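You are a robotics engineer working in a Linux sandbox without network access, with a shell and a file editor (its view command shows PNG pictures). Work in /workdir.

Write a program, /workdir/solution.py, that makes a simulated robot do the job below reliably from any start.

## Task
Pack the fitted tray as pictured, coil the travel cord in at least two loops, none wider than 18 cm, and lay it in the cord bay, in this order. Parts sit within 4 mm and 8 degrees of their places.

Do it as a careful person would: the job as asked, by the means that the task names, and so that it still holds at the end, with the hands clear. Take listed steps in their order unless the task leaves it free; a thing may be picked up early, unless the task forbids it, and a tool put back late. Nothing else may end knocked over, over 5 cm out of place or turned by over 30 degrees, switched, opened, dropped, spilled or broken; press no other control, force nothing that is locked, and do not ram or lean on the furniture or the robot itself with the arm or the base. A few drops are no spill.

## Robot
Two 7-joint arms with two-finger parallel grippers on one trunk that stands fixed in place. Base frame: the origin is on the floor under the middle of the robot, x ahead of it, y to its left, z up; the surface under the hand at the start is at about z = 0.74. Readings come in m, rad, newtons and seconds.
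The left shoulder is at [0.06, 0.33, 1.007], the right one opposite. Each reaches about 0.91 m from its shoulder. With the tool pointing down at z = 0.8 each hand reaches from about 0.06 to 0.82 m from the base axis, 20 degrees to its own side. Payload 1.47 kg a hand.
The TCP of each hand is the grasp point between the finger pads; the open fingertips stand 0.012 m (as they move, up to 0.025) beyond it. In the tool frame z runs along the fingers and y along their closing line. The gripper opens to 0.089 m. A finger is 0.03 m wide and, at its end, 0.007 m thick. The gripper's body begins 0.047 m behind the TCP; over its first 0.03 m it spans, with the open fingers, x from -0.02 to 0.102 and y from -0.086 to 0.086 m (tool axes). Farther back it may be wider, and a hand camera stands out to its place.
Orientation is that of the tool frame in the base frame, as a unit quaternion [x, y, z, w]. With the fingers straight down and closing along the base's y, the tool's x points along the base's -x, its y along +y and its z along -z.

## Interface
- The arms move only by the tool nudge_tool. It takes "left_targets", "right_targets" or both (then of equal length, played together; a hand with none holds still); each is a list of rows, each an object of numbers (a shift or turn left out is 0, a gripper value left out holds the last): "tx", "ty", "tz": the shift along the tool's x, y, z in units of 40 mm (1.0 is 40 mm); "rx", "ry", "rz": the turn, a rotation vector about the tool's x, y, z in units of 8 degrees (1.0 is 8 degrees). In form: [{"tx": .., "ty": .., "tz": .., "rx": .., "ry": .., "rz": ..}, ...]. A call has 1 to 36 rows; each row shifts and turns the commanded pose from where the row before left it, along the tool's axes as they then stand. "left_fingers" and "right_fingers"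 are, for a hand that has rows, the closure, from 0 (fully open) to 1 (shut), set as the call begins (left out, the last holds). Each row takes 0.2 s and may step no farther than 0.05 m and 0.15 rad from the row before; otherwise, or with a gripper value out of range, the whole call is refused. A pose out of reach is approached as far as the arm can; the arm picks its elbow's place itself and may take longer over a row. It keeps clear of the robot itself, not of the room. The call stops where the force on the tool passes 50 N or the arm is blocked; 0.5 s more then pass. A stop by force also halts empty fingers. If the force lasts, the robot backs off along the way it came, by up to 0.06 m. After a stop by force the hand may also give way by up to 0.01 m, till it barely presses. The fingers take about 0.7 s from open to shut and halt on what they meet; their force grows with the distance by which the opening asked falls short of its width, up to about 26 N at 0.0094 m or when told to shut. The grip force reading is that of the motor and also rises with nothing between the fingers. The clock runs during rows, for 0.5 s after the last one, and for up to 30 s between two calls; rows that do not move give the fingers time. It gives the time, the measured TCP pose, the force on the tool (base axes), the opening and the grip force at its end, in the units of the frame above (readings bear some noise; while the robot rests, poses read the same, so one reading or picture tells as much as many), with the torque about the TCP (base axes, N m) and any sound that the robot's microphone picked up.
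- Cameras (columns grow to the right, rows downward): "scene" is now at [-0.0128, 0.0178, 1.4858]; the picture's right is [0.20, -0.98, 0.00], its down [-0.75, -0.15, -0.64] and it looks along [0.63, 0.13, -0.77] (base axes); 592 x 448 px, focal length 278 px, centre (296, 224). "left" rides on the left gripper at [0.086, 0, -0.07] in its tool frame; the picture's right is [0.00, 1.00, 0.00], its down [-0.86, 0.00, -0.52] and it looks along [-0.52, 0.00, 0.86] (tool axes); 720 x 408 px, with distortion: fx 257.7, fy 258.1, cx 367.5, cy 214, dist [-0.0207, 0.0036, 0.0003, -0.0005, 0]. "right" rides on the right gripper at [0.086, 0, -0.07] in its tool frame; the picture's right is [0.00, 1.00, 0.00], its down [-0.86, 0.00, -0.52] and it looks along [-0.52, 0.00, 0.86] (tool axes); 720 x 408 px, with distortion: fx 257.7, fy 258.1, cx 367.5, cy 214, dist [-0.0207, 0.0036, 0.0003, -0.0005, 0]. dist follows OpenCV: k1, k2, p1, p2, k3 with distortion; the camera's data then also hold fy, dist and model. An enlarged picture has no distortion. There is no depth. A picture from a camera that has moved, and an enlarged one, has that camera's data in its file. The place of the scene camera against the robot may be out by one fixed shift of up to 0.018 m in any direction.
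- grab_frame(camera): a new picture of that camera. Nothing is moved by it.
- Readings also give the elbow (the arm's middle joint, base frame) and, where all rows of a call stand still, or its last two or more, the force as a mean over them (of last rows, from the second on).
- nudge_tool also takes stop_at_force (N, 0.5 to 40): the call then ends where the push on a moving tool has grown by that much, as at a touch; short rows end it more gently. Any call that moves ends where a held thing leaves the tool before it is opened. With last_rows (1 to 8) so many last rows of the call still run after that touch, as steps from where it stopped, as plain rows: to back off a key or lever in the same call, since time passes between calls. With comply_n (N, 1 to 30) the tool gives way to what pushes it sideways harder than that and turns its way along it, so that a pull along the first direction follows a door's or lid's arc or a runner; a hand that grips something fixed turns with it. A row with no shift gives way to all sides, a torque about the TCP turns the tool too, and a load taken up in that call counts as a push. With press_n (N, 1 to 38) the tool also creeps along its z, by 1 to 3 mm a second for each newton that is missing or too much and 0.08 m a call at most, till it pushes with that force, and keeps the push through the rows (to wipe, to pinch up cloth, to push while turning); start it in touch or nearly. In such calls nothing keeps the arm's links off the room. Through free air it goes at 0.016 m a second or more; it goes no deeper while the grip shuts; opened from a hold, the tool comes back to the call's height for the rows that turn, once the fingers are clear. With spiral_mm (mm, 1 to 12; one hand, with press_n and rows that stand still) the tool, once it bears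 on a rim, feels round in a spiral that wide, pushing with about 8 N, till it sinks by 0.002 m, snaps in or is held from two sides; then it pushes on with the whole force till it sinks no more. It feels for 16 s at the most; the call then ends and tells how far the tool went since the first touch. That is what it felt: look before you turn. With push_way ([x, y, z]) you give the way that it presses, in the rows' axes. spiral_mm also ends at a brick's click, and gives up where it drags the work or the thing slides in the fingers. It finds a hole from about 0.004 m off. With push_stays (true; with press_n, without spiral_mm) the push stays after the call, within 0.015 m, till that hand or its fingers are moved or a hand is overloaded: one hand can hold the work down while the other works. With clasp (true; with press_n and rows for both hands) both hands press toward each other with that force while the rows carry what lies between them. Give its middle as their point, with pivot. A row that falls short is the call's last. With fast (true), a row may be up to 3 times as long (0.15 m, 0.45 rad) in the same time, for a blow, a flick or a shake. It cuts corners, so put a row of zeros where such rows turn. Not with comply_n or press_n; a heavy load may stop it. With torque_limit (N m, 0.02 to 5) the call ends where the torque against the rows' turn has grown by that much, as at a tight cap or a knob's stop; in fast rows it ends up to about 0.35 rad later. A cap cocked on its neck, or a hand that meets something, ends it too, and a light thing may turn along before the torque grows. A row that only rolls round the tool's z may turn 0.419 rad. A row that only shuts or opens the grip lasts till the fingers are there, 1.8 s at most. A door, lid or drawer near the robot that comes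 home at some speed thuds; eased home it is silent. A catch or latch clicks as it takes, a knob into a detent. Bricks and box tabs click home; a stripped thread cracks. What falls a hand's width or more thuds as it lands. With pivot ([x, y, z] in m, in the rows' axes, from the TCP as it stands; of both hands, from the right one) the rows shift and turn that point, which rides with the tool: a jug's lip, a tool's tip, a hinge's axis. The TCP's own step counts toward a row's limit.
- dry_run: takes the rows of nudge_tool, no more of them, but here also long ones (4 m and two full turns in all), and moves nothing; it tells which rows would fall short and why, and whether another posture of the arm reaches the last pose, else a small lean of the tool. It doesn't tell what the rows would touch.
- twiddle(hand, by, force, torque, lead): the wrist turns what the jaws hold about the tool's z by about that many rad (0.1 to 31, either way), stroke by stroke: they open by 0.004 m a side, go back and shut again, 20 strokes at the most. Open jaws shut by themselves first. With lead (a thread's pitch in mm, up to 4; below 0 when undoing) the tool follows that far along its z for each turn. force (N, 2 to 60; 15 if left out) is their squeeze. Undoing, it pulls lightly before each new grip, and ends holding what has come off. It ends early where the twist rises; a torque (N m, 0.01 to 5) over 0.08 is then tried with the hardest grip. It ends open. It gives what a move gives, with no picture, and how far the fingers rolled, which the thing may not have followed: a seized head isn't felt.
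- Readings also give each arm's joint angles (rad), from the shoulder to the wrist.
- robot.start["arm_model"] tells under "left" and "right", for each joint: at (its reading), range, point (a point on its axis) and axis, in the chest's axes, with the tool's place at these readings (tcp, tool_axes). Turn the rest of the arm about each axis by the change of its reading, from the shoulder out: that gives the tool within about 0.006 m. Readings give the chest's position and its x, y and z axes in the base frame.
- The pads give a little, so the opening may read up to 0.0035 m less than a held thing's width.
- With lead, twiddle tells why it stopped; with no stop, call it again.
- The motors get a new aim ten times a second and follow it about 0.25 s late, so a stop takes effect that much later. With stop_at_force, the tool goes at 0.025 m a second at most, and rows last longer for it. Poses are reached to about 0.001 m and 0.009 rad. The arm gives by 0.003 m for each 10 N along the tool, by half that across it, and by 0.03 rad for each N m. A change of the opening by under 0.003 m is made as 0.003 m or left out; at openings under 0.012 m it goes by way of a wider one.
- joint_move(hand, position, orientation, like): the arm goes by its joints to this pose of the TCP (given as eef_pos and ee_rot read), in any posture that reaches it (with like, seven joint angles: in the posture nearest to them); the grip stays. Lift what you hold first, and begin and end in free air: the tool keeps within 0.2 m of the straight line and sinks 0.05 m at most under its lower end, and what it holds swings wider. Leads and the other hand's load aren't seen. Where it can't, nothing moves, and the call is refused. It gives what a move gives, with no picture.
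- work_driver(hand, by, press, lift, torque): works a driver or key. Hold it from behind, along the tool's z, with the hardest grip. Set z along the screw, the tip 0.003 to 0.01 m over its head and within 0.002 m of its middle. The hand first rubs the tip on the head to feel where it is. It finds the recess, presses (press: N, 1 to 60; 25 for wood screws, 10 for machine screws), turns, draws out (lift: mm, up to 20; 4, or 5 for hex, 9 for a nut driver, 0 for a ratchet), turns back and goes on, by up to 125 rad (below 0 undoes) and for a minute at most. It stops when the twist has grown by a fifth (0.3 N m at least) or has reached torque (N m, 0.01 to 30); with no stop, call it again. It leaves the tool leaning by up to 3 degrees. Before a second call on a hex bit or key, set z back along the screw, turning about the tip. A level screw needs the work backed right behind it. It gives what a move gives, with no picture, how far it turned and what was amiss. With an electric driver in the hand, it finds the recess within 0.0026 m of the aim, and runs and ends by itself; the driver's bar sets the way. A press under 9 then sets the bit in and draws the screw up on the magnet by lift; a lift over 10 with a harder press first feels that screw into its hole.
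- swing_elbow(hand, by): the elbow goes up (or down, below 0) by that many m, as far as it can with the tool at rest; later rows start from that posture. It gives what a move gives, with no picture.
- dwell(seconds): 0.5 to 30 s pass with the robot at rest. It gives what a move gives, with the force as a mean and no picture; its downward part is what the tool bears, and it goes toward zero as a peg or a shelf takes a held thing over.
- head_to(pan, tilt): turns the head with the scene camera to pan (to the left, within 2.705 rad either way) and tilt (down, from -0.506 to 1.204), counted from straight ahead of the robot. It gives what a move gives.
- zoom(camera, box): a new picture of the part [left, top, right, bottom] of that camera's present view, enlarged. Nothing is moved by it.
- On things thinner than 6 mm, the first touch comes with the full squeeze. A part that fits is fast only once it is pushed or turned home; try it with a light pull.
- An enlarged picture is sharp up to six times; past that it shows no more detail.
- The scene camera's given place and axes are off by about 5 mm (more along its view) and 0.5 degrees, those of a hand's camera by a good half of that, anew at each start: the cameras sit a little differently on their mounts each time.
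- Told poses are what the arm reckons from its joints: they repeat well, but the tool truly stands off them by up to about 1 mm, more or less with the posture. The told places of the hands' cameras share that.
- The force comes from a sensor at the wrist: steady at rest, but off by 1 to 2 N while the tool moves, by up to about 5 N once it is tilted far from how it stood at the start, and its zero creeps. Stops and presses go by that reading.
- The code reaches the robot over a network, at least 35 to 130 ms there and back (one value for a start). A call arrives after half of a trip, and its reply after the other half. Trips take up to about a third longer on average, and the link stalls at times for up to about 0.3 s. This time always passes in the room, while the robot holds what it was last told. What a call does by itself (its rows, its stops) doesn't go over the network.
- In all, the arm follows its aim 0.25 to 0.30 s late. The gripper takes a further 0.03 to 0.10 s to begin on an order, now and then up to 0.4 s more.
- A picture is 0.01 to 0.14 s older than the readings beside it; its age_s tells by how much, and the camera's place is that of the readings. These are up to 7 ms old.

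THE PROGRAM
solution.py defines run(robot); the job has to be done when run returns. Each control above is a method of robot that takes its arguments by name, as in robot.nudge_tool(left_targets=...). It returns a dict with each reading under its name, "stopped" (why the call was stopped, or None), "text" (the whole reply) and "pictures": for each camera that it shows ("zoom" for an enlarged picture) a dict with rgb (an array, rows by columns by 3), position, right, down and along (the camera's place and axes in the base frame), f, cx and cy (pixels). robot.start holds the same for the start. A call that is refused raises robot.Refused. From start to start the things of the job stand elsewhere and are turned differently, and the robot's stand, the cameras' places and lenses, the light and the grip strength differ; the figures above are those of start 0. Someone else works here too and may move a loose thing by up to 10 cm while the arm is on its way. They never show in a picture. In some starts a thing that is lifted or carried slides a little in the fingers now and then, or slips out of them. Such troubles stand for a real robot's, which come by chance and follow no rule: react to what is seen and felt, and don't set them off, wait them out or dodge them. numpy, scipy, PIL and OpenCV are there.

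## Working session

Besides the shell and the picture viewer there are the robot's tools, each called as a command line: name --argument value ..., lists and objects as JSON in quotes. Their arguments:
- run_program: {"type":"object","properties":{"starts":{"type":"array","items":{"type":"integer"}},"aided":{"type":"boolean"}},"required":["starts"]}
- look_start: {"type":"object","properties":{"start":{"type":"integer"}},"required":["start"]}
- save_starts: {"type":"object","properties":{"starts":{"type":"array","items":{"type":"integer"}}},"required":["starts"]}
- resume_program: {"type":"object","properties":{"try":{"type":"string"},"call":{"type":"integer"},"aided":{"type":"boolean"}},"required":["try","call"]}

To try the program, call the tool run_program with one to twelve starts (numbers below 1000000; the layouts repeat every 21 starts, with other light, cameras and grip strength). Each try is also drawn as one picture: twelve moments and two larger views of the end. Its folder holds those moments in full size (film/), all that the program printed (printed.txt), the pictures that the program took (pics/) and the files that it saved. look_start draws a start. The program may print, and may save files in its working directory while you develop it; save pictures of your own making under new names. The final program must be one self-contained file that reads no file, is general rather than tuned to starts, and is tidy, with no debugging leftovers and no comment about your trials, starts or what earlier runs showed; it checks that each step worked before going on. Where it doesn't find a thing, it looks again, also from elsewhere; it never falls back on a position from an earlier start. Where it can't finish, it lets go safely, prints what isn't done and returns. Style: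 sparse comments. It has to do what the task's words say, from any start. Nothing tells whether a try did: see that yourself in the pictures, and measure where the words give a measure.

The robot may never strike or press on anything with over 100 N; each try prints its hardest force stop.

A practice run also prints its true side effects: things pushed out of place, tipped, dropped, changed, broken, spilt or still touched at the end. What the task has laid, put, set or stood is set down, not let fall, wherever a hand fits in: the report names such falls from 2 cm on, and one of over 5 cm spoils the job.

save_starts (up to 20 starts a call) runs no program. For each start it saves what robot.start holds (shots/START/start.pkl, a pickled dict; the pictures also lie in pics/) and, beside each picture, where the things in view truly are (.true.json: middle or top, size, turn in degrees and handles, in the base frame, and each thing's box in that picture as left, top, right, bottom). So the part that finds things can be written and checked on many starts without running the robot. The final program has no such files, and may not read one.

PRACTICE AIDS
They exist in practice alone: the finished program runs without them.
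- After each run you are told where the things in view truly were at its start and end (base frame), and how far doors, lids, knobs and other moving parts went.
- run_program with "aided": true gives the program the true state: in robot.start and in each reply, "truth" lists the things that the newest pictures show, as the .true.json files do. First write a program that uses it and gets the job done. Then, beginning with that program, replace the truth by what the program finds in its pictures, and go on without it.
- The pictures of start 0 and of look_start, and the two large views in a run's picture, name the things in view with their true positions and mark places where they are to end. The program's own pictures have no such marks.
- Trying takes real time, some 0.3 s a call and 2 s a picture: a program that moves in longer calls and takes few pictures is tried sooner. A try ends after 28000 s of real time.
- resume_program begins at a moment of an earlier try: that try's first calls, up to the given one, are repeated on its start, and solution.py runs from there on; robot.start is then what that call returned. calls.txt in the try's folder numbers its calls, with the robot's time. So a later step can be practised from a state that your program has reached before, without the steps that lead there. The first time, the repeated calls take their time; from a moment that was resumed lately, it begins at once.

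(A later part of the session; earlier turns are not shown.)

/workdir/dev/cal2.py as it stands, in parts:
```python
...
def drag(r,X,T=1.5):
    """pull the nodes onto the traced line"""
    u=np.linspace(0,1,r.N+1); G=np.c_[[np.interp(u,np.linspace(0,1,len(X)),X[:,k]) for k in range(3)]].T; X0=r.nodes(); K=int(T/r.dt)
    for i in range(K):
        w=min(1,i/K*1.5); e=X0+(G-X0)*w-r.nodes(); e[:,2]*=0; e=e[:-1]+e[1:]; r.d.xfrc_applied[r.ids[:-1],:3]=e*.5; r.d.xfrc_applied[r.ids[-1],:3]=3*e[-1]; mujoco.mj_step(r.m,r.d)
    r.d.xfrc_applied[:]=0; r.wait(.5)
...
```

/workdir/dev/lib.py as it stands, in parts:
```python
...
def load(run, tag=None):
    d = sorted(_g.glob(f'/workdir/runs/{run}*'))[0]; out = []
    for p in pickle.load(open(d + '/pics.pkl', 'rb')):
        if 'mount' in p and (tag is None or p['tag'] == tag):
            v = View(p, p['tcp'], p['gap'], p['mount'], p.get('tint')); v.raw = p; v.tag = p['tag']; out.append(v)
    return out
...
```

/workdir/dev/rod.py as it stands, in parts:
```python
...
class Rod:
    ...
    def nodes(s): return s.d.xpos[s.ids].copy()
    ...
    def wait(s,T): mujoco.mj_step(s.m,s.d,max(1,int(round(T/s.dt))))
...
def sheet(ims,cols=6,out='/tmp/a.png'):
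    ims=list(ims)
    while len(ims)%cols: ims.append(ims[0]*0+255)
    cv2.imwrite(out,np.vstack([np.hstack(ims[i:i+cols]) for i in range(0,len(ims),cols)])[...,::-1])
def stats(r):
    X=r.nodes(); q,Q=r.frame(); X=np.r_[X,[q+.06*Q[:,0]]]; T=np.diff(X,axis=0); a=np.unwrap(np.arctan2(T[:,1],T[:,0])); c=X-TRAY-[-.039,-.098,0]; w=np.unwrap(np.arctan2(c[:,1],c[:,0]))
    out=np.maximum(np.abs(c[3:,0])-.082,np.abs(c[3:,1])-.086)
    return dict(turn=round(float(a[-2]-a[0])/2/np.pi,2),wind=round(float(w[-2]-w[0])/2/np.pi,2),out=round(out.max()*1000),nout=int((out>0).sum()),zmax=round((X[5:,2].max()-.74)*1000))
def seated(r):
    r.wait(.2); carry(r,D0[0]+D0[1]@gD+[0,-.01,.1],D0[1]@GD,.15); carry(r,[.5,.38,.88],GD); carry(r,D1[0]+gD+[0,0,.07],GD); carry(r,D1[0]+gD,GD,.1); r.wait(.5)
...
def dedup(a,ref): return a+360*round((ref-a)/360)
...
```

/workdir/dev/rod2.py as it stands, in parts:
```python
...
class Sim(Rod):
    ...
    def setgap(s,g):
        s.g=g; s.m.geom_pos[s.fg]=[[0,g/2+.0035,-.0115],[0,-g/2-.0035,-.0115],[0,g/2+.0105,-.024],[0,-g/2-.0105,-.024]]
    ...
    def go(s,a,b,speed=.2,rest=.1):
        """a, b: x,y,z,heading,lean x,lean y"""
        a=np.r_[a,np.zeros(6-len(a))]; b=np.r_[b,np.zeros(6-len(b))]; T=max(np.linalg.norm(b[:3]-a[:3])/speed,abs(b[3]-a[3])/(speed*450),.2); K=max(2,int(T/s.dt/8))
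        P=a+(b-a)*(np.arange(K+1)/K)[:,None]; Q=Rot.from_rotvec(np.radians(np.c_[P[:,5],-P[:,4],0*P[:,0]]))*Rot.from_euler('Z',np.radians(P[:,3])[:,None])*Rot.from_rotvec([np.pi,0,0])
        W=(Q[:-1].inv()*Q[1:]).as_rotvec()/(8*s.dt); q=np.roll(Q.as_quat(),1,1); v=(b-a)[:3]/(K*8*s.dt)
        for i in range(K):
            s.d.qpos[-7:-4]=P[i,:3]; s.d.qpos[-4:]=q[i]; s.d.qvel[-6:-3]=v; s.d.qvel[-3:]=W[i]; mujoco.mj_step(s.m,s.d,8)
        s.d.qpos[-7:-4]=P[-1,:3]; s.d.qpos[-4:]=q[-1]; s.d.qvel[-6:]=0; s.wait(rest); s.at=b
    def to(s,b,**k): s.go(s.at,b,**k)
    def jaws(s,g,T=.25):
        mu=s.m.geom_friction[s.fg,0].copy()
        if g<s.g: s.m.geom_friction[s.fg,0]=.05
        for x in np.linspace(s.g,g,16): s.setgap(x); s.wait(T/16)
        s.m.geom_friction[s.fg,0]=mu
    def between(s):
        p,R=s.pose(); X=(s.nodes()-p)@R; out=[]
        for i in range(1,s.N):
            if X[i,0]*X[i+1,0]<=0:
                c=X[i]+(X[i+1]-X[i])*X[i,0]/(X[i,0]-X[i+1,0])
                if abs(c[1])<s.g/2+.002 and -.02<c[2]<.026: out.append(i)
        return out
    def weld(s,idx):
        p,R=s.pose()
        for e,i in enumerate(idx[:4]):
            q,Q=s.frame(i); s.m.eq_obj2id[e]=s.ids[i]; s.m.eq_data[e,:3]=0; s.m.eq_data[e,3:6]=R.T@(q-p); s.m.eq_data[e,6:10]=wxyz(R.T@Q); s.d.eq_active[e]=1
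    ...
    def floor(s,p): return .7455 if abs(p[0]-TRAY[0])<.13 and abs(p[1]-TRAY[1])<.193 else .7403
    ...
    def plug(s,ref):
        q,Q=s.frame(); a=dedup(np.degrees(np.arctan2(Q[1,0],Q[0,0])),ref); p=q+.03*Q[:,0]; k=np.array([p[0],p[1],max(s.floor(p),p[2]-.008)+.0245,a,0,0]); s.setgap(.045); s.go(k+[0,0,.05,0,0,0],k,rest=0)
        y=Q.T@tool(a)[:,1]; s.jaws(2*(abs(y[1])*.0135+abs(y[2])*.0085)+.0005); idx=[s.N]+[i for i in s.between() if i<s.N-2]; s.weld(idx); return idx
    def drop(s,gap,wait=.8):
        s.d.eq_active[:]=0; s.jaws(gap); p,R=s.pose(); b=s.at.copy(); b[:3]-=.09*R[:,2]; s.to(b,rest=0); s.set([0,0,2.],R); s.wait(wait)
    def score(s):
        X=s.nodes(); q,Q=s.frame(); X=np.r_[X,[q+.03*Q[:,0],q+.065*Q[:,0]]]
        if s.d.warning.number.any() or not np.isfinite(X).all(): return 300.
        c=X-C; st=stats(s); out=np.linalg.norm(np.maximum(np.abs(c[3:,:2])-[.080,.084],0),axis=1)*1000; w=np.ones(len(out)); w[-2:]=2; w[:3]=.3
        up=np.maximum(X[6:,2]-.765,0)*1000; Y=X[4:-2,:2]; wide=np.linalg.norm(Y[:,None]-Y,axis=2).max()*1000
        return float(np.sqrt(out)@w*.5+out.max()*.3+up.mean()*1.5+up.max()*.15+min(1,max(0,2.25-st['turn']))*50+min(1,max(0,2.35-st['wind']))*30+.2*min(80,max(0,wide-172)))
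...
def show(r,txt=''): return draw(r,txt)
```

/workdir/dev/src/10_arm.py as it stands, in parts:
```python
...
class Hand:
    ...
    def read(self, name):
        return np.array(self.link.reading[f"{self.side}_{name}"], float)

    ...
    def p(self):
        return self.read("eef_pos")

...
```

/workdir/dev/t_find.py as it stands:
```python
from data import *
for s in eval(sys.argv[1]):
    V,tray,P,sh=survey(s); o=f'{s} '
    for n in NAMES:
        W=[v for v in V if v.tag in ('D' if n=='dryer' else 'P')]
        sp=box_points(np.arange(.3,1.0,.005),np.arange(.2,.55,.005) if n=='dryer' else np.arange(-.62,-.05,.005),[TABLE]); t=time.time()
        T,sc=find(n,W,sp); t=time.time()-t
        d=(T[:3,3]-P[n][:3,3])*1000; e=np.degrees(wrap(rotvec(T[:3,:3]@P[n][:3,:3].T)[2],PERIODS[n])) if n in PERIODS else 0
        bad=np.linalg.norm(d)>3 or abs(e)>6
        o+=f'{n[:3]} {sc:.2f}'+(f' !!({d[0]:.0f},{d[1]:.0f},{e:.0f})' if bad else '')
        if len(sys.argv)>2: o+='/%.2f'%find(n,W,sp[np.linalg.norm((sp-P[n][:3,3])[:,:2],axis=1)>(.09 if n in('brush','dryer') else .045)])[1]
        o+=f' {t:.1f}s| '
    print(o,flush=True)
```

View /tmp/a.png

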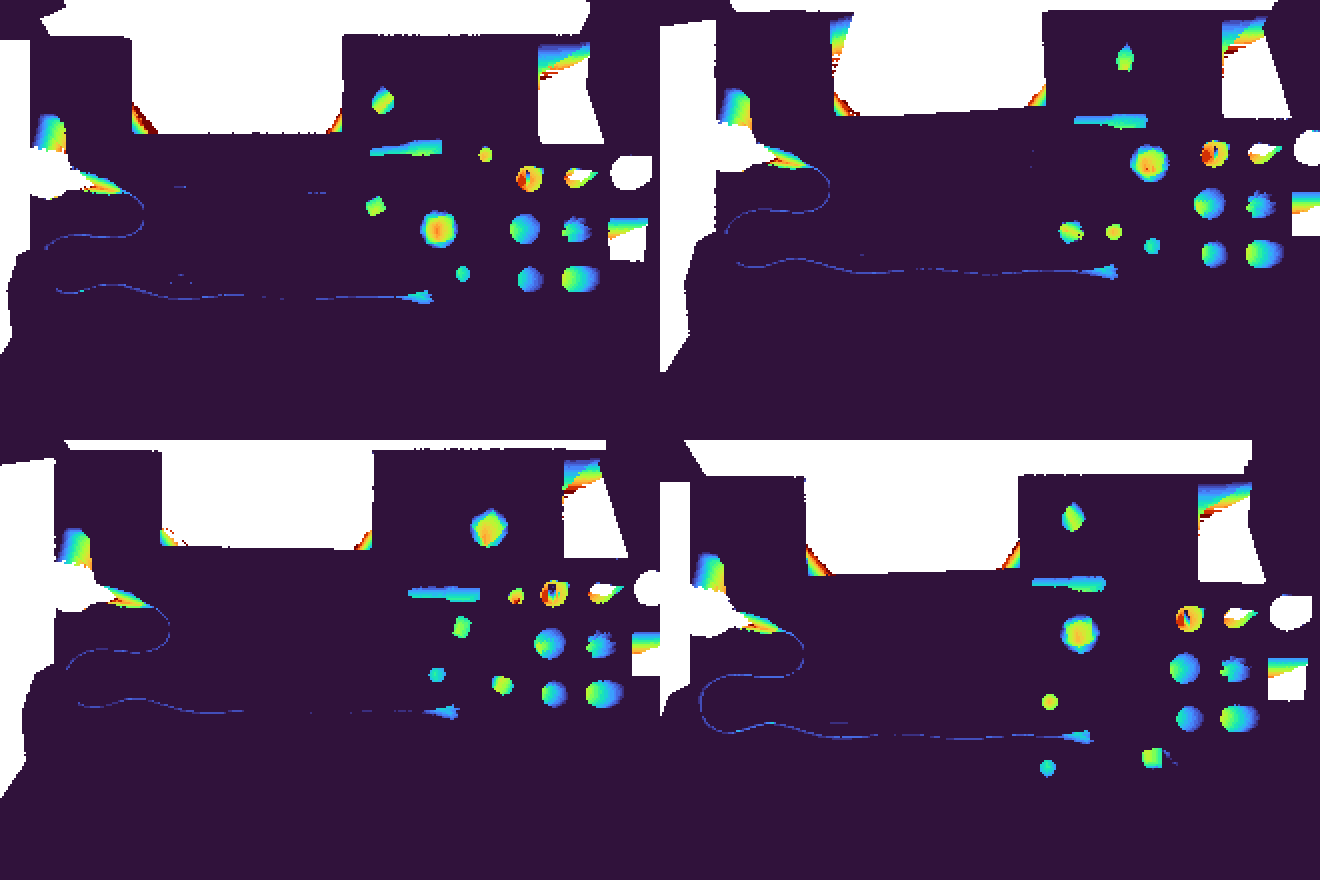

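```bash
cd /workdir && tail -2 /tmp/fit3.log; cat dev/cal3.py | head -60; grep -n "def seated" -A12 dev/rod.py; cat dev/cma.py
```

```text
46 5.15 5.23 s 0.2 [-2.013, 0.378, -0.768, -0.791, -0.27, -3.651, 0.019, -0.208, -0.12, -0.001, -3.536, 1.014, 0.558, -3.447, 0.001, -0.004]
47 5.1 5.21 s 0.2 [-2.011, 0.386, -0.77, -0.761, -0.225, -3.672, -0.01, -0.21, -0.121, -0.002, -3.522, 1.015, 0.573, -3.462, 0.0, -0.004]
from rod2 import *; from cal2 import drag,res,A,B; import rodcal,sys,pickle
from shape import View,map_coordinates
S=[]
for p in pickle.load(open('runs/013_start0/pics.pkl','rb')):
    if 'mount' not in p:
        v=View(p); g=v.rgb.mean(2).astype(np.float32); bh=cv2.morphologyEx(cv2.GaussianBlur(g,(0,0),.6),cv2.MORPH_BLACKHAT,np.ones((11,11),np.uint8))
        v.dt=cv2.distanceTransform((~((bh>28)&(g<95))).astype(np.uint8),cv2.DIST_L2,3)/v.f*900; S.append(v)
def kw(x): return dict(Lg=np.exp(x[0]),gj=np.exp(x[1]),mu=np.exp(x[2]),mutray=np.exp(x[3]),muc=np.exp(x[4]),mplug=np.exp(x[5]),dr=x[6:9],dz=max(x[9],-.012),drop=np.exp(x[10]),lscale=x[11],mroot=np.exp(x[12]),tau=np.exp(x[13]))
def play(x,ims=None):
    r=Sim(packed=False,**kw(x)); off=np.array([x[14],x[15],0]); seated(r); drag(r,A,2.5); st=r.save(); a=res(r); e=[np.linalg.norm(a-A,axis=1).mean()*1000,np.linalg.norm(a-A,axis=1)[:25].mean()*2000]
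    k=np.array([*r.point(.31*r.l*r.N/1.1)[0][:2],.7646,-180,0,0]); r.setgap(.04); r.go(k+[0,0,.05,0,0,0],k); r.jaws(.0053); r.weld(r.between()); k[:3]=.4154,.2621,.7655
    mid=np.array([.591,.003,.934,14,0,0]); up=k+(mid-k)*[.15,.15,0,.1,0,0]; up[2]+=.08
    for k,v in zip((up,mid,[.64,-.04,.85,120,-16,-15],[.654,.03,.788,55,-16,-15]),S):
        r.to(np.array(k,float),speed=.15,rest=.5); X=res(r)
        if k is not up: e.append(np.nanmean(np.minimum(map_coordinates(v.dt,v.proj(X[:70]+off).T[::-1],order=1,cval=np.nan),50)))
        if ims is not None: ims.append((v,X+off))
    r.drop(.016,1.5); b=res(r); e.append(np.linalg.norm(b-B,axis=1)[:70].mean()*500)
    if ims is not None: print((b[::10,2]*1000-740).round(),(a[:25:4,2]*1000-740).round(),(A[:25:4,2]*1000-740).round())
    r.restore(st); a=np.radians(-26); d=np.array([np.cos(a),np.sin(a),0]); c=np.array([.527,-.256,.748]); p=c-.006*d+[0,0,.018]; r.setgap(.04)
    q,Q=r.frame(); F=Rot.from_euler('ZY',[a,-.09]).as_matrix(); R=aim(a); r.set(p,R); r.at=np.r_[p,-26,0,0]; r.weld([r.N]); r.m.eq_data[0,3:6]=R.T@(c-.0345*F[:,0]-p); r.m.eq_data[0,6:10]=wxyz(R.T@F); r.wait(.2); r.to(r.at+[0,0,.1,0,0,0]); out={}
    for x_,y,z,h,tag in [(0.4, -0.55, 0.85, -90, 'a'), (0.42, -0.3, 0.8, -90, 'b'), (0.45, -0.25, 1.25, -90, 'c'), (0.45, -0.25, 1.25, 90, 'd'), (0.45, -0.45, 1.2, 150, 'e'), (0.55, -0.1, 1.0, 180, 'f'), (0.586, 0.012, 0.88, 200, 'g'), (0.586, 0.012, 0.773, 200, 'h')]:
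        r.to(np.array([x_,y,z,h,0,0]),rest=.6); out[tag]=r.nodes()
    for v in rodcal.V:
        if v.tag in out:
            d=map_coordinates(v.dt,v.proj(out[v.tag]+off).T[::-1],order=1,cval=np.nan); e.append(np.nanmean(np.minimum(d,50))*.5 if np.isfinite(d).sum()>10 else 25)
    return np.array(e)
def cost(x,g=0):
    try: return float(np.nan_to_num(play(x).mean(),nan=99))
    except Exception: return 99.
if __name__=='__main__':
    from cma import cma
    x=np.r_[np.log([.155,1,.45,.45,.45,.025]),0,0,0,0,np.log(.02),1.01,np.log(2),np.log(.03),0,0]
    if os.path.exists('dev/fit3.npy'): x=np.load('dev/fit3.npy')
    print(play(x,[]).round(1),flush=True)
    if len(sys.argv)>1:
        m,b=cma(cost,x,[.08,.25,.25,.3,.3,.4,.2,.2,.1,.01,.5,.006,.4,.4,.003,.003],1000,lam=16,T=float(sys.argv[1])); np.save('dev/fit3.npy',m); print('FINAL',kw(m),play(m,[]).round(1))
126:def seated(r):
127-    r.wait(.2); carry(r,D0[0]+D0[1]@gD+[0,-.01,.1],D0[1]@GD,.15); carry(r,[.5,.38,.88],GD); carry(r,D1[0]+gD+[0,0,.07],GD); carry(r,D1[0]+gD,GD,.1); r.wait(.5)
128-def takeplug(r,h='right'):
129-    q,Q=r.frame(); a=np.arctan2(Q[1,0],Q[0,0]); R=aim(a); p=q+.0285*Q[:,0]+[0,0,.018]; r.gap[h]=.027; r.put(h,p,R); r.grip(h); return p,a
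130-def yawpath(r,h,keys,speed=.2,ims=None):
131-    """keys: rows x,y,z,heading(deg)[,lean toward +x, lean toward +y]; first row is the present"""
132-    K=np.array([list(k)+[0]*(6-len(k)) for k in keys],float)
133-    for a,b in zip(K,K[1:]):
134-        T=max(np.linalg.norm(b[:3]-a[:3])/speed,abs(b[3]-a[3])/(speed*400),.3); u=np.arange(1,13)[:,None]/12; P=a+(b-a)*u
135-        r.path(h,P[:,:3],[Rot.from_rotvec(np.radians([p[5],-p[4],0])).as_matrix()@aim(np.radians(p[3])) for p in P],T); r.wait(.15)
136-        if ims is not None: ims.append(draw(r,f'{h[0]} {b[0]:.2f} {b[1]:.2f} {b[2]:.3f} {b[3]:.0f}'))
137-
138-def takecord(r,h,sv,head=None):
import numpy as np,time
from multiprocessing import Pool
def cma(fn,x0,sig,gens,lam=16,seed=0,log=None,T=1e9):
    """plain CMA-ES in units of sig"""
    x0=np.array(x0,float); sig=np.array(sig,float); n=len(x0); rng=np.random.default_rng(seed); mu=lam//2
    w=np.log(mu+.5)-np.log(np.arange(1,mu+1)); w/=w.sum(); me=1/(w**2).sum()
    cc=(4+me/n)/(n+4+2*me/n); cs=(me+2)/(n+me+5); c1=2/((n+1.3)**2+me); cm=min(1-c1,2*(me-2+1/me)/((n+2)**2+me)); ds=1+cs+2*max(0,np.sqrt((me-1)/(n+1))-1)
    m=np.zeros(n); C=np.eye(n); s=1.; pc=np.zeros(n); ps=np.zeros(n); chi=np.sqrt(n)*(1-1/(4*n)); best=(1e18,x0); t0=time.time()
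    with Pool(2) as pool:
        for g in range(gens):
            D,B=np.linalg.eigh(C); D=np.sqrt(np.maximum(D,1e-12)); Z=rng.normal(size=(lam,n)); Y=Z*D@B.T; X=x0+(m+s*Y)*sig
            F=np.array(pool.starmap(fn,[(x,g) for x in X],1)); i=np.argsort(F)[:mu]
            if F[i[0]]<best[0]: best=(F[i[0]],X[i[0]])
            y=w@Y[i]; m=m+s*y; ps=(1-cs)*ps+np.sqrt(cs*(2-cs)*me)*(B@(w@Z[i])); pc=(1-cc)*pc+np.sqrt(cc*(2-cc)*me)*y
            C=(1-c1-cm)*C+c1*np.outer(pc,pc)+cm*(Y[i].T*w)@Y[i]; s*=np.exp(cs/ds*(np.linalg.norm(ps)/chi-1))
            print(g,round(F.min(),2),round(float(np.median(F)),2),'s',round(s,2),np.round(x0+m*sig,3).tolist(),flush=True)
            if time.time()-t0>T: break
    return x0+m*sig,best
```

```bash
cd /workdir && tail -1 /tmp/fit3.log; grep -n "def draw" -A22 dev/rod.py; grep -n "def stats" -A8 dev/rod.py; grep -n "def save" -A8 dev/rod.py;  grep -n "def dedup" -A2 dev/rod.py; grep -n "^D0\|^D1\|^TRAY\|^ROOT\|^gD\|GD=" dev/rod.py; cat dev/seqview.py
```

```text
51 5.02 5.19 s 0.2 [-2.004, 0.393, -0.754, -0.829, -0.226, -3.657, -0.041, -0.259, -0.114, -0.001, -3.541, 1.015, 0.686, -3.43, 0.0, -0.005]
101:def draw(r,txt='',S=380):
102-    """top view (x up, y left) above a side view"""
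103-    X=r.nodes(); q,Q=r.frame(); im=np.full((int(.54*S)+SIDE*int(.22*S),int(.72*S),3),255,np.uint8)
104-    top=lambda p:(int((.38-p[1])*S),int((.84-p[0])*S)); side=lambda p:(int((.38-p[1])*S),int((.61+.14-(p[2]-.74))*S))
105-    for a,b in (((-.123,-.186),(.123,.186)),((-.123,-.186),(.045,-.01))): cv2.rectangle(im,top(TRAY+[*a,0]),top(TRAY+[*b,0]),(200,170,120),1)
106-    for c,rr in (((.01,.048),.04),((.09,.028),.014)): cv2.circle(im,top(TRAY+[*c,0]),int(rr*S),(150,150,150),1)
107-    cv2.line(im,top(D1[0]+[.054,0,0]),top(D1[0]+ROOT),(170,170,170),8)
108-    cv2.rectangle(im,side([0,.298,.74]),side([0,-.078,.769]),(200,170,120),1); cv2.line(im,side([0,.4,.74]),side([0,-.6,.74]),(180,180,180),1)
109-    X=np.r_[X,[q+.068*Q[:,0]]]
110-    for f in (top,side)[:1+SIDE]:
111-        for i in np.argsort(X[1:,2]+X[:-1,2]):
112-            z=(X[i,2]+X[i+1,2])/2; c=(0,0,0) if z<.758 else (0,150,0) if z<.769 else (255,140,0) if z<.79 else (255,0,0) if z<.85 else (0,0,255)
113-            cv2.line(im,f(X[i]),f(X[i+1]),c,5 if i==len(X)-2 else 2,cv2.LINE_AA)
114-        for h,c in (('right',(200,0,200)),('left',(0,170,200))):
115-            p,R=r.pose(h)
116-            if p[2]<1.9: cv2.circle(im,f(p),4,c,1); cv2.line(im,f(p),f(p-.06*R[:,2]),c,1)
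117-    cv2.putText(im,txt,(3,12),0,.42,(0,0,0),1,cv2.LINE_AA); cv2.rectangle(im,(0,0),im.shape[1::-1],(0,0,0),1); return im
118-def sheet(ims,cols=6,out='/tmp/a.png'):
119-    ims=list(ims)
120-    while len(ims)%cols: ims.append(ims[0]*0+255)
121-    cv2.imwrite(out,np.vstack([np.hstack(ims[i:i+cols]) for i in range(0,len(ims),cols)])[...,::-1])
122-def stats(r):
123-    X=r.nodes(); q,Q=r.frame(); X=np.r_[X,[q+.06*Q[:,0]]]; T=np.diff(X,axis=0); a=np.unwrap(np.arctan2(T[:,1],T[:,0])); c=X-TRAY-[-.039,-.098,0]; w=np.unwrap(np.arctan2(c[:,1],c[:,0]))
122:def stats(r):
123-    X=r.nodes(); q,Q=r.frame(); X=np.r_[X,[q+.06*Q[:,0]]]; T=np.diff(X,axis=0); a=np.unwrap(np.arctan2(T[:,1],T[:,0])); c=X-TRAY-[-.039,-.098,0]; w=np.unwrap(np.arctan2(c[:,1],c[:,0]))
124-    out=np.maximum(np.abs(c[3:,0])-.082,np.abs(c[3:,1])-.086)
125-    return dict(turn=round(float(a[-2]-a[0])/2/np.pi,2),wind=round(float(w[-2]-w[0])/2/np.pi,2),out=round(out.max()*1000),nout=int((out>0).sum()),zmax=round((X[5:,2].max()-.74)*1000))
126-def seated(r):
127-    r.wait(.2); carry(r,D0[0]+D0[1]@gD+[0,-.01,.1],D0[1]@GD,.15); carry(r,[.5,.38,.88],GD); carry(r,D1[0]+gD+[0,0,.07],GD); carry(r,D1[0]+gD,GD,.1); r.wait(.5)
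128-def takeplug(r,h='right'):
129-    q,Q=r.frame(); a=np.arctan2(Q[1,0],Q[0,0]); R=aim(a); p=q+.0285*Q[:,0]+[0,0,.018]; r.gap[h]=.027; r.put(h,p,R); r.grip(h); return p,a
130-def yawpath(r,h,keys,speed=.2,ims=None):
81:    def save(s): return [a.copy() for a in (s.d.qpos,s.d.qvel,s.d.mocap_pos,s.d.mocap_quat,s.d.eq_active,s.m.eq_data,s.m.eq_obj2id)]
82-    def restore(s,st):
83-        for a,b in zip((s.d.qpos,s.d.qvel,s.d.mocap_pos,s.d.mocap_quat,s.d.eq_active,s.m.eq_data,s.m.eq_obj2id),st): a[:]=b
84-        mujoco.mj_forward(s.m,s.d)
85-def aim(yaw=0.0,pitch=0.0,roll=0.0): return Rot.from_euler('ZYZ',[yaw,-pitch,roll]).as_matrix()@np.diag([1.,-1.,-1.])
86-GD=np.array([HD,np.cross([0,0,-1],HD),[0,0,-1]]).T; gD=np.array([0.054,0,0.008])+0.058*HD
87-def carry(r,p,R,speed=.15): Rd=R@GD.T; r.move('dryer',np.array(p)-Rd@gD,Rd,speed)
88-def replay(r):
89-    out={}; r.wait(.3); p=D0[0]+D0[1]@gD; place=D1[0]+gD
145:def dedup(a,ref): return a+360*round((ref-a)/360)
146-def setshape(r,P,twist=lambda s:0):
147-    """P a dense curve from the root; twist(s) extra roll of the frames"""
4:TRAY=np.array([0.625,0.11,0.])
6:D0=(np.array([.653,.503,.782]),Rot.from_rotvec([.24,.14,-.022]).as_matrix())
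7:D1=(np.array([.514,.25,.781]),np.eye(3))
86:GD=np.array([HD,np.cross([0,0,-1],HD),[0,0,-1]]).T; gD=np.array([0.054,0,0.008])+0.058*HD
from seq import *
ims=[]
for name in sys.argv[1].split(','):
  x=np.load(f'dev/opt_{name}.npy'); print(np.round(x.reshape(-1,14),3).tolist())
  for seed in eval(sys.argv[2]):
    I=[]; r=runseq(name,x,seed,I); print(name,seed,round(r.score(),1),stats(r)); I[-1]=show(r,'end'); ims+=[i for k,i in enumerate(I) if k%4>=int(sys.argv[3])]
sheet(ims,int(sys.argv[4]))
```

```bash
cd /workdir
cat > dev/pq.py <<'E'
from rod2 import *; import sys,time,functools,pickle
from cma import cma
def world3(seed,spread=1.):
    g=np.random.default_rng(seed); e=lambda v:np.exp(g.normal()*v*spread); n=lambda v:g.normal()*v*spread
    r=Sim(Lg=.137*e(.07),gj=1.4*e(.2),mu=.465*e(.12),mutray=.45*e(.2),muc=.7*e(.25),mplug=.0257*e(.25),dr=(-.03+n(.1),-.24+n(.08),-.115+n(.04)),dz=-.001,drop=.029,lscale=1.013+n(.005),mroot=1.9,tau=.032,N=40 if spread==0 else int(g.integers(38,43))); seated(r); return r
def curve(r):
    X=r.nodes(); u=np.arange(len(X))*r.l; s=np.arange(0,u[-1],.005); return np.array([np.interp(s,u,c) for c in X.T]).T,s
def crossing(r):
    X,s=curve(r); D=np.linalg.norm(X[:,None,:2]-X[:,:2],axis=2); D[(s[:,None]>s-.25)|(s<.85)|(s[:,None]<.35)]=9; i,j=np.unravel_index(D.argmin(),D.shape)
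    a=np.degrees(np.unwrap(np.arctan2(*np.gradient(X,axis=0)[:,1::-1].T)))
    return dict(d=D[i,j],s0=s[i],s1=s[j],tail=s[-1]-s[j],p=(X[i]+X[j])/2,a0=a[i],a1=a[j]-360,dz=X[j,2]-X[i,2],z=X[i:j,2].max())
def path(r,keys,ims=None,d=0):
    for k in keys:
        k=np.r_[k,np.zeros(6-len(k))]; r.to(k+d,rest=0,speed=.17)
        if ims is not None: ims.append(show(r,str(np.round(k[:4],2).tolist())))
def pinch(r,c,gap=.04,ref=-90,dh=0):
    a=dedup((c['a0']+c['a1'])/2,ref)+dh; p=c['p']; k=np.array([p[0],p[1],r.floor(p)+.0247,a,0,0]); r.setgap(gap); r.go(k+[0,0,.05,0,0,0],k,rest=0); r.jaws(.0058,.5); idx=r.between(); r.weld(idx); return idx
if __name__=='__main__':
    r=world3(0,0); ims=[show(r)]; r.plug(-90); a=r.at.copy()
    path(r,[a+[0,0,.03,0,0,0],[.32,-.27,.79,-90],[.42,-.2,.81,0],[.47,-.08,.82,70],[.43,.04,.81,150],[.33,.04,.79,220],[.29,.0,.767,240]],ims); r.drop(.04); ims.append(show(r)); c=crossing(r); print(c)
    print(pinch(r,c)); ims.append(show(r)); a=r.at.copy()
    path(r,[a+[0,0,.07,0,0,0],[.45,-.04,.86,a[3]+40],[.58,-.07,.87,0],[.66,-.02,.87,70],[.64,.06,.86,150],[.57,.07,.83,210],[.535,.04,.78,245]],ims); r.drop(.02); ims.append(show(r)); print(stats(r),r.score())
    sheet(ims,5)
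E
time python3 dev/pq.py
```

```text
{'d': np.float64(0.04397387712566832), 's0': np.float64(0.735), 's1': np.float64(1.105), 'tail': np.float64(0.0), 'p': array([0.30366155, 0.01151274, 0.74439935]), 'a0': np.float64(-61.742701850545814), 'a1': np.float64(-157.12959009031277), 'dz': np.float64(0.003856937444689068), 'z': np.float64(0.7457468906126036)}
[]
{'turn': 0.31, 'wind': 0.46, 'out': 266, 'nout': 39, 'zmax': 28} 404.6634484169403
real	0m4.204s
user	0m2.767s
sys	0m0.028s
```

View /tmp/a.png

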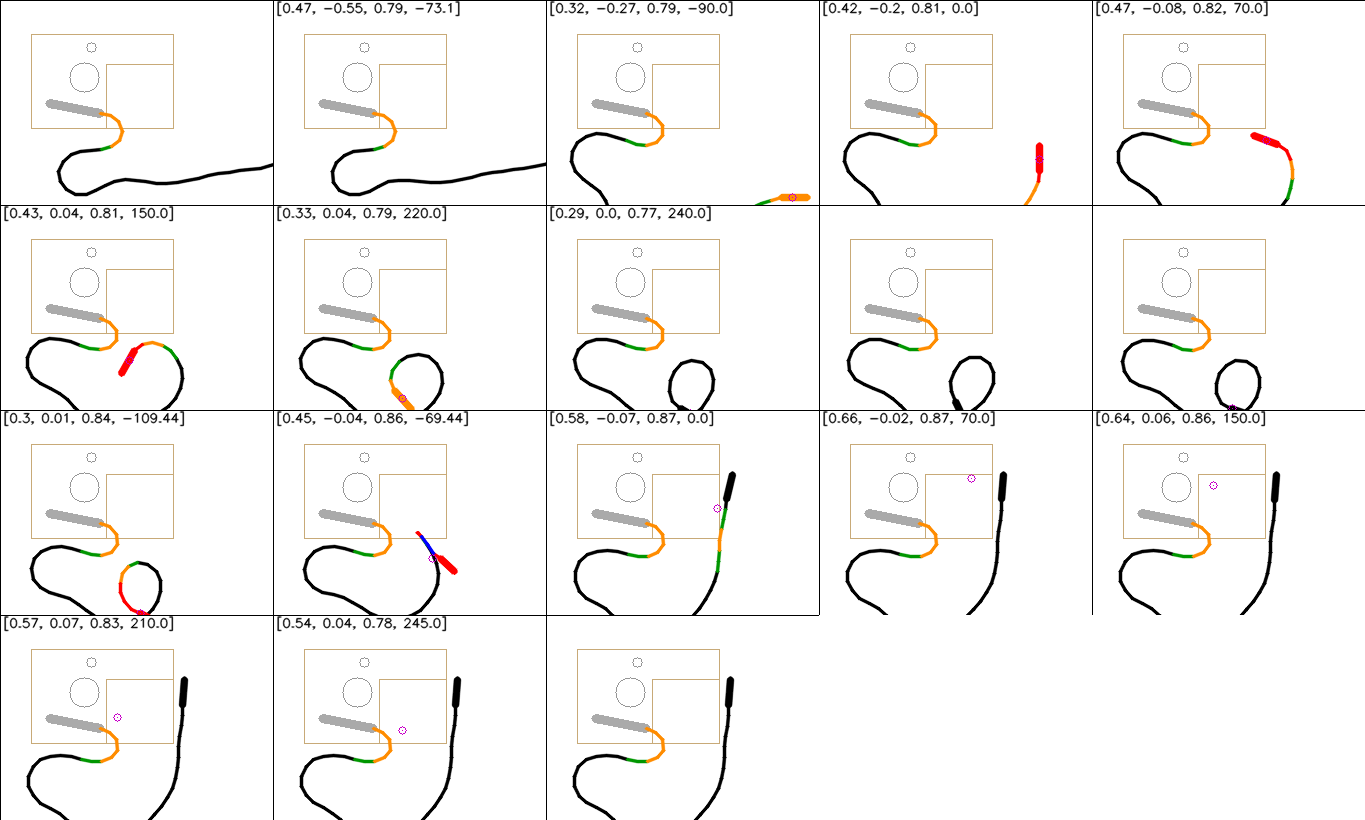

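```bash
cd /workdir && sed -i 's/int((.84-p\[0\])\*S)/int((.76-p[0])*S)/' dev/rod.py && python3 - <<'E'
import numpy as np
A=np.load('/workdir/runs/013_start0/trace_a.npy'); print(A[::10].round(3).tolist())
p='/workdir/dev/pq.py'; s=open(p).read()
s=s[:s.index("if __name__")]+'''if __name__=='__main__':
    r=world3(0,0); ims=[show(r)]; r.plug(-90); a=r.at.copy()
    path(r,[a+[0,0,.03,0,0,0],[.53,-.38,.80,-30],[.57,-.22,.83,50],[.52,-.08,.84,130],[.42,-.02,.82,200],[.35,-.06,.79,235],[.335,-.09,.767,245]],ims); r.drop(.04); ims.append(show(r)); c=crossing(r); print(c)
    print(pinch(r,c)); ims.append(show(r)); a=r.at.copy()
    path(r,[a+[0,0,.07,0,0,0],[.48,-.12,.86,a[3]+50],[.60,-.11,.87,10],[.67,-.03,.87,80],[.64,.06,.86,150],[.57,.07,.83,210],[.535,.04,.78,245]],ims); r.drop(.02); ims.append(show(r)); print(stats(r),r.score())
    sheet(ims,5)
'''
open(p,'w').write(s)
E
time python3 dev/pq.py
```

```text
[[0.541, 0.116, 0.781], [0.47, 0.072, 0.778], [0.444, 0.162, 0.755], [0.422, 0.255, 0.742], [0.334, 0.259, 0.745], [0.294, 0.17, 0.745], [0.229, 0.094, 0.745], [0.202, 0.001, 0.743], [0.239, -0.091, 0.743], [0.309, -0.162, 0.743], [0.402, -0.197, 0.743], [0.492, -0.239, 0.743]]
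{'d': np.float64(0.030605369567677215), 's0': np.float64(0.73), 's1': np.float64(1.105), 'tail': np.float64(0.0), 'p': array([ 0.35104012, -0.07602121,  0.74618811]), 'a0': np.float64(-48.29254785575149), 'a1': np.float64(-143.01326183292866), 'dz': np.float64(0.007566241651841499), 'z': np.float64(0.7492998216179597)}
[25, 39]
{'turn': 1.88, 'wind': 2.14, 'out': 88, 'nout': 13, 'zmax': 36} 110.32086417239417
real	0m3.631s
user	0m2.353s
sys	0m0.016s
```

View /tmp/a.png

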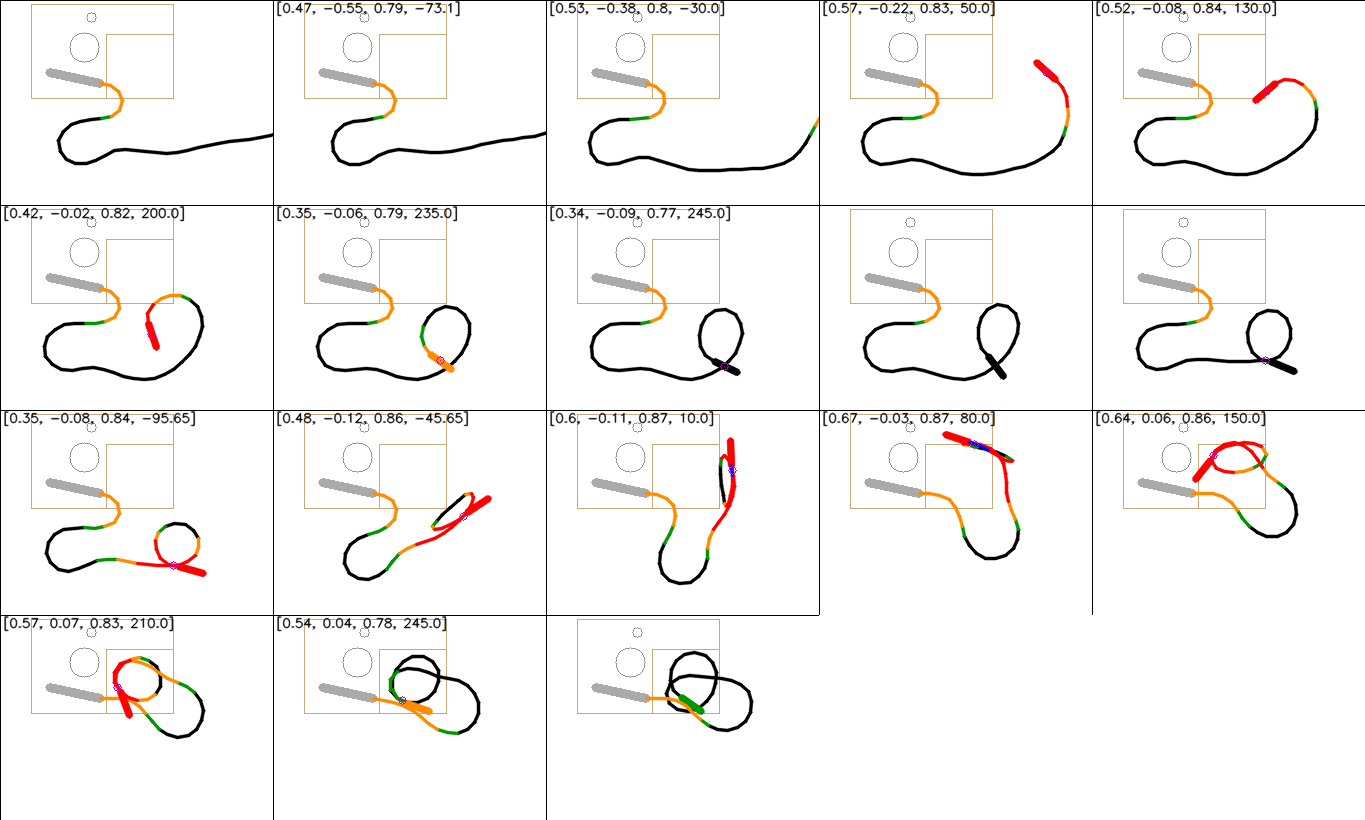

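```bash
cd /workdir && sed -n 1,25p dev/cal2.py; python3 - <<'E'
p='/workdir/dev/pq.py'; s=open(p).read()
s=s[:s.index("def path(")]+'''from cal2 import drag,A as REAL
SH=np.array([[.06,.33],[.06,.38],[.01,.38]])
def leaned(r,k):
    """adds the outward lean that the left arm needs; books what breaks its limits"""
    k=np.r_[k,np.zeros(6-len(k))]; d=k[:2]-r.sh; R=np.linalg.norm(d); u=d/R; need=(R-.712-.25*min(k[2]-.77,.2))/.0042-k[4:]@u
    if R>.62 and need>0: k[4:]+=need*u
    ah=np.degrees(np.arctan2(d[1],d[0])); r.bad+=max(0,abs(k[3]-180-ah)-167)*.5+max(0,np.hypot(*k[4:])-25)*.5+max(0,.29-k[0])*300
    return k
def path(r,keys,ims=None,d=0):
    for k in keys:
        k=leaned(r,k); r.to(k+d,rest=0,speed=.15)
        if ims is not None: ims.append(show(r,str(np.round(k[:4],2).tolist())))
def pinch(r,c,gap=.04,dh=0):
    a=(c['a0']+c['a1'])/2+dh; p=c['p']; k=leaned(r,np.array([p[0],p[1],r.floor(p)+.0247,a,0,0])); r.setgap(gap); r.go(k+[0,0,.05,0,0,0],k,rest=0); r.jaws(.0058,.5); idx=r.between(); r.weld(idx); return idx
def start(seed,ims=None):
    r=world3(seed); r.sh=SH[seed%3]
    if seed%2: drag(r,REAL,2.5)
    if ims is not None: ims.append(show(r))
    r.plug(-90); a=r.at.copy(); path(r,[a+[0,0,.05,0,0,0],[.42,-.08,1.25,-40],[.47,-.17,.95,-35]],ims); r.wait(.3); return r
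if __name__=='__main__':
    ims=[]
    for seed in range(6): I=[]; r=start(seed,I); path(r,[[.49,-.19,.80,-30]],I); ims+=[I[0]]+I[2:]
    sheet(ims,4)
'''
open(p,'w').write(s)
E
time python3 dev/pq.py
```

```text
from rod2 import *
import sys
A=np.load('runs/013_start0/trace_a.npy'); B=np.load('runs/013_start0/trace_b.npy')
def res(r): 
    X=r.nodes(); u=np.linspace(0,1,len(X)); v=np.linspace(0,1,111); return np.c_[[np.interp(v,u,X[:,k]) for k in range(3)]].T
def drag(r,X,T=1.5):
    """pull the nodes onto the traced line"""
    u=np.linspace(0,1,r.N+1); G=np.c_[[np.interp(u,np.linspace(0,1,len(X)),X[:,k]) for k in range(3)]].T; X0=r.nodes(); K=int(T/r.dt)
    for i in range(K):
        w=min(1,i/K*1.5); e=X0+(G-X0)*w-r.nodes(); e[:,2]*=0; e=e[:-1]+e[1:]; r.d.xfrc_applied[r.ids[:-1],:3]=e*.5; r.d.xfrc_applied[r.ids[-1],:3]=3*e[-1]; mujoco.mj_step(r.m,r.d)
    r.d.xfrc_applied[:]=0; r.wait(.5)
def as007(r):
    r.wait(.3); p=D0[0]+D0[1]@gD; place=D1[0]+gD; carry(r,p+[0,-.01,.1],D0[1]@GD,.1)
    for q in ([.5,.38,.88],[.38,.3,.86],[.38,.05,.86],place+[0,-.03,.07],place+[0,0,.05]): carry(r,q,GD)
    carry(r,place,GD,.05); r.wait(.5)
def play(ims=None,**kw):
    r=Sim(packed=False,**kw); seated(r); drag(r,A,4); out=[res(r)]
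    k=np.array([*r.point(.31*r.l*r.N/1.1)[0][:2],.7655,-180,0,0]); r.setgap(.04); r.go(k+[0,0,.05,0,0,0],k); r.jaws(.0053); r.weld(r.between())
    mid=np.array([.591,.003,.934,14,0,0]); up=k+(mid-k)*[.15,.15,0,.1,0,0]; up[2]+=.08
    for k in (up,mid,[.64,-.04,.85,120,-16,-15],[.654,.03,.788,55,-16,-15]):
        r.to(np.array(k,float),speed=.13,rest=.5); out.append(res(r))
        if ims is not None: ims.append(show(r))
    r.drop(.016,2); out.append(res(r))
    if ims is not None: ims.append(show(r))
    return out
real	0m15.543s
user	0m9.744s
sys	0m0.079s
```

View /tmp/a.png

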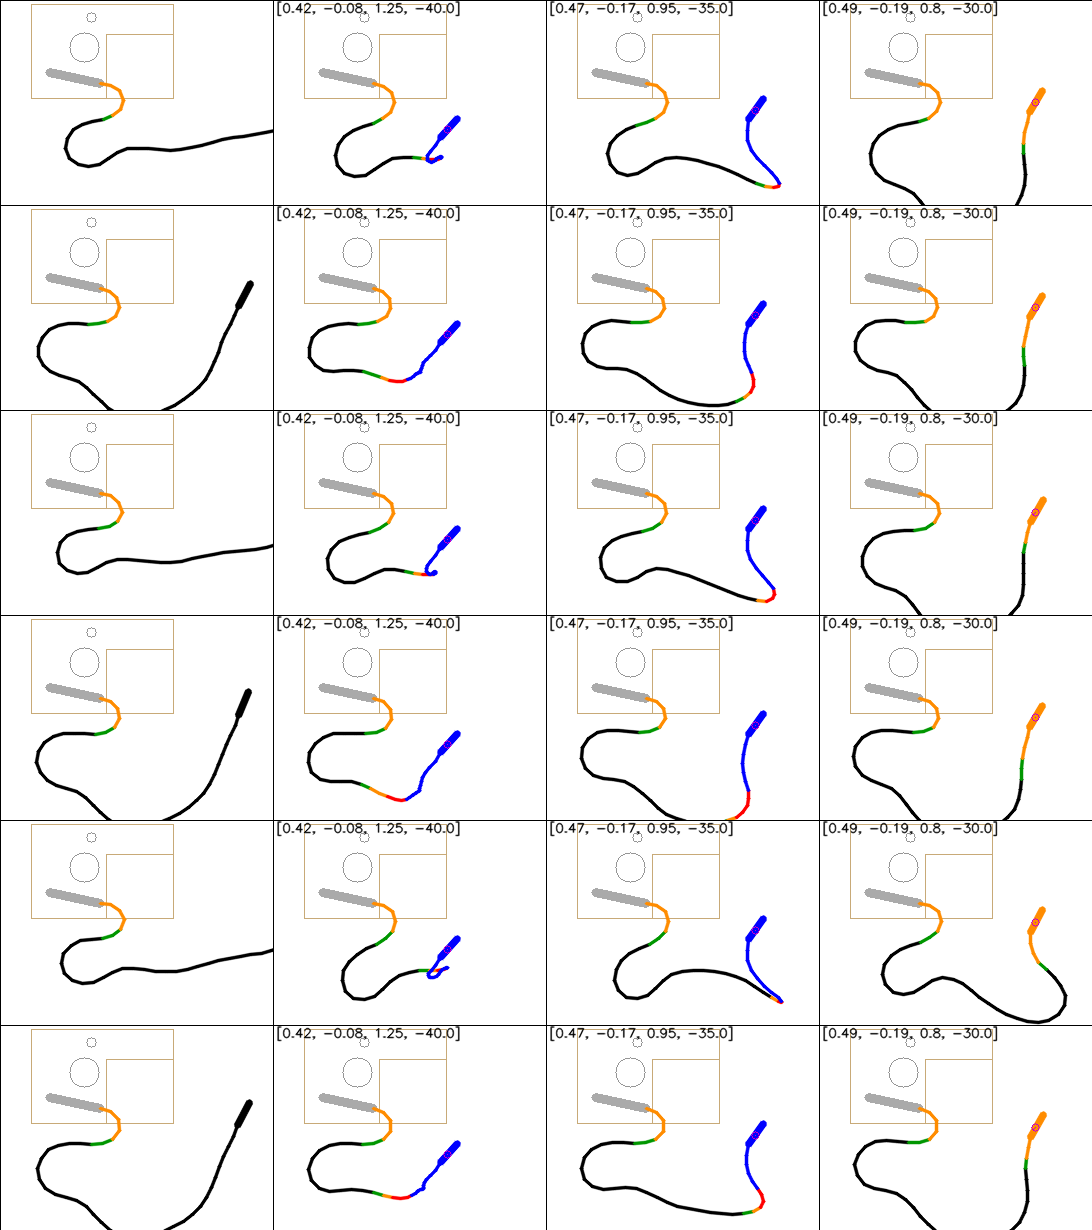

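```bash
cd /workdir && sed -i 's/int((.38-p\[1\])\*S),int((.76/int((.32-p[1])*S),int((.76/; s/int(.72\*S),3/int(.76*S),3/' dev/rod.py && python3 - <<'E'
p='/workdir/dev/pq.py'; s=open(p).read()
s=s[:s.index("SH=np")]+'''SH={'left':np.array([[.06,.33],[.06,.38],[.01,.38]]),'right':np.array([[.06,-.33],[.06,-.28],[.01,-.28]])}
LAM=np.radians(np.arange(0,60.))
def leaned(r,k,window=False):
    """adds the outward lean that the arm needs; books what breaks its limits"""
    k=np.r_[k,np.zeros(6-len(k))]; d=k[:2]-r.sh; R=np.linalg.norm(d); u=d/R
    ok=np.hypot(R-.247*np.sin(LAM)-.076*np.cos(LAM),k[2]+.247*np.cos(LAM)-.076*np.sin(LAM)-1.007)<.638; need=(ok.argmax() if ok.any() else 60)-k[4:]@u
    if R>.62 and need>0: k[4:]+=need*u
    ah=np.degrees(np.arctan2(d[1],d[0])); r.bad+=window*max(0,abs(k[3]-180-ah)-167)*.5+max(0,np.hypot(*k[4:])-28)*.5+max(0,.29-k[0])*300
    return k
def path(r,keys,ims=None,d=0,window=False):
    for k in keys:
        k=leaned(r,k,window); r.to(k+d,rest=0,speed=.15)
        if ims is not None: ims.append(show(r,str(np.round(k[:4],2).tolist())))
def pinch(r,c,gap=.04,dh=0):
    a=(c['a0']+c['a1'])/2+dh; p=c['p']; k=leaned(r,np.array([p[0],p[1],r.floor(p)+.0247,a,0,0])); r.setgap(gap); r.go(k+[0,0,.05,0,0,0],k,rest=0); r.jaws(.0058,.5); idx=r.between(); r.weld(idx); return idx
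def start(seed,ims=None):
    r=world3(seed); r.sh=SH['right'][seed%3]
    if seed%2: drag(r,REAL,2.5)
    if ims is not None: ims.append(show(r))
    r.plug(-90); a=r.at.copy(); path(r,[a+[0,0,.04,0,0,0],[.40,-.55,1.0,-80]],ims); r.wait(.3); return r
def dirn(a): return np.array([np.cos(np.radians(a)),np.sin(np.radians(a)),0])
def cross_over(r,s0=.6,delta=55,tail=.025,ims=None):
    X,s=curve(r); i=int(s0/.005); t=X[i+4]-X[i-4]; a0=np.degrees(np.arctan2(t[1],t[0])); a1=a0+360-delta; p=X[i]+(tail+.03)*dirn(a1); r.plug(250); a=r.at.copy()
    k=np.array([p[0],p[1],.7655,a1,0,0]); up=np.array([0,0,.025,0,0,0]); path(r,[a+up,k+up,k]); r.drop(.04,.3)
    if ims is not None: ims.append(show(r,'crossed'))
def txt(c): return ' '.join(f'{k} {np.round(v,0 if k[0]=="a" else 3)}' for k,v in c.items())
if __name__=='__main__':
    ims=[]
    for seed in range(4):
        I=[]; r=start(seed,I); path(r,[[.62,-.36,.86,-10],[.74,-.26,.82,70],[.68,-.15,.82,150],[.56,-.15,.81,230],[.51,-.21,.767,280]],I); r.drop(.04,.3); cross_over(r,ims=I); print(txt(crossing(r))); cross_over(r,ims=I); print(txt(crossing(r))); ims+=I[2:5]+I[6:]
    sheet(ims,7); cv2.imwrite('/tmp/a.png',cv2.resize(cv2.imread('/tmp/a.png'),None,fx=.8,fy=.8,interpolation=cv2.INTER_AREA))
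'''
open(p,'w').write(s)
E
time python3 dev/pq.py
```

```text
d 0.025 s0 0.62 s1 1.095 tail 0.0 p [ 0.371 -0.1    0.748] a0 -73.0 a1 -153.0 dz 0.011 z 0.753
d 0.002 s0 0.61 s1 1.09 tail 0.005 p [ 0.344 -0.097  0.745] a0 -80.0 a1 -140.0 dz 0.005 z 0.747
d 0.034 s0 0.615 s1 1.105 tail 0.0 p [ 0.361 -0.091  0.746] a0 -81.0 a1 -152.0 dz 0.007 z 0.748
d 0.001 s0 0.61 s1 1.1 tail 0.005 p [ 0.332 -0.093  0.745] a0 -78.0 a1 -145.0 dz 0.006 z 0.748
d 0.037 s0 0.61 s1 1.1 tail 0.0 p [ 0.367 -0.091  0.745] a0 -82.0 a1 -154.0 dz 0.006 z 0.747
d 0.002 s0 0.61 s1 1.095 tail 0.005 p [ 0.335 -0.097  0.745] a0 -80.0 a1 -144.0 dz 0.006 z 0.748
d 0.065 s0 0.595 s1 1.12 tail 0.0 p [ 0.356 -0.091  0.745] a0 -81.0 a1 -160.0 dz 0.006 z 0.748
d 0.001 s0 0.605 s1 1.11 tail 0.01 p [ 0.319 -0.11   0.745] a0 -82.0 a1 -141.0 dz 0.005 z 0.747
real	0m11.216s
user	0m10.987s
sys	0m0.064s
```

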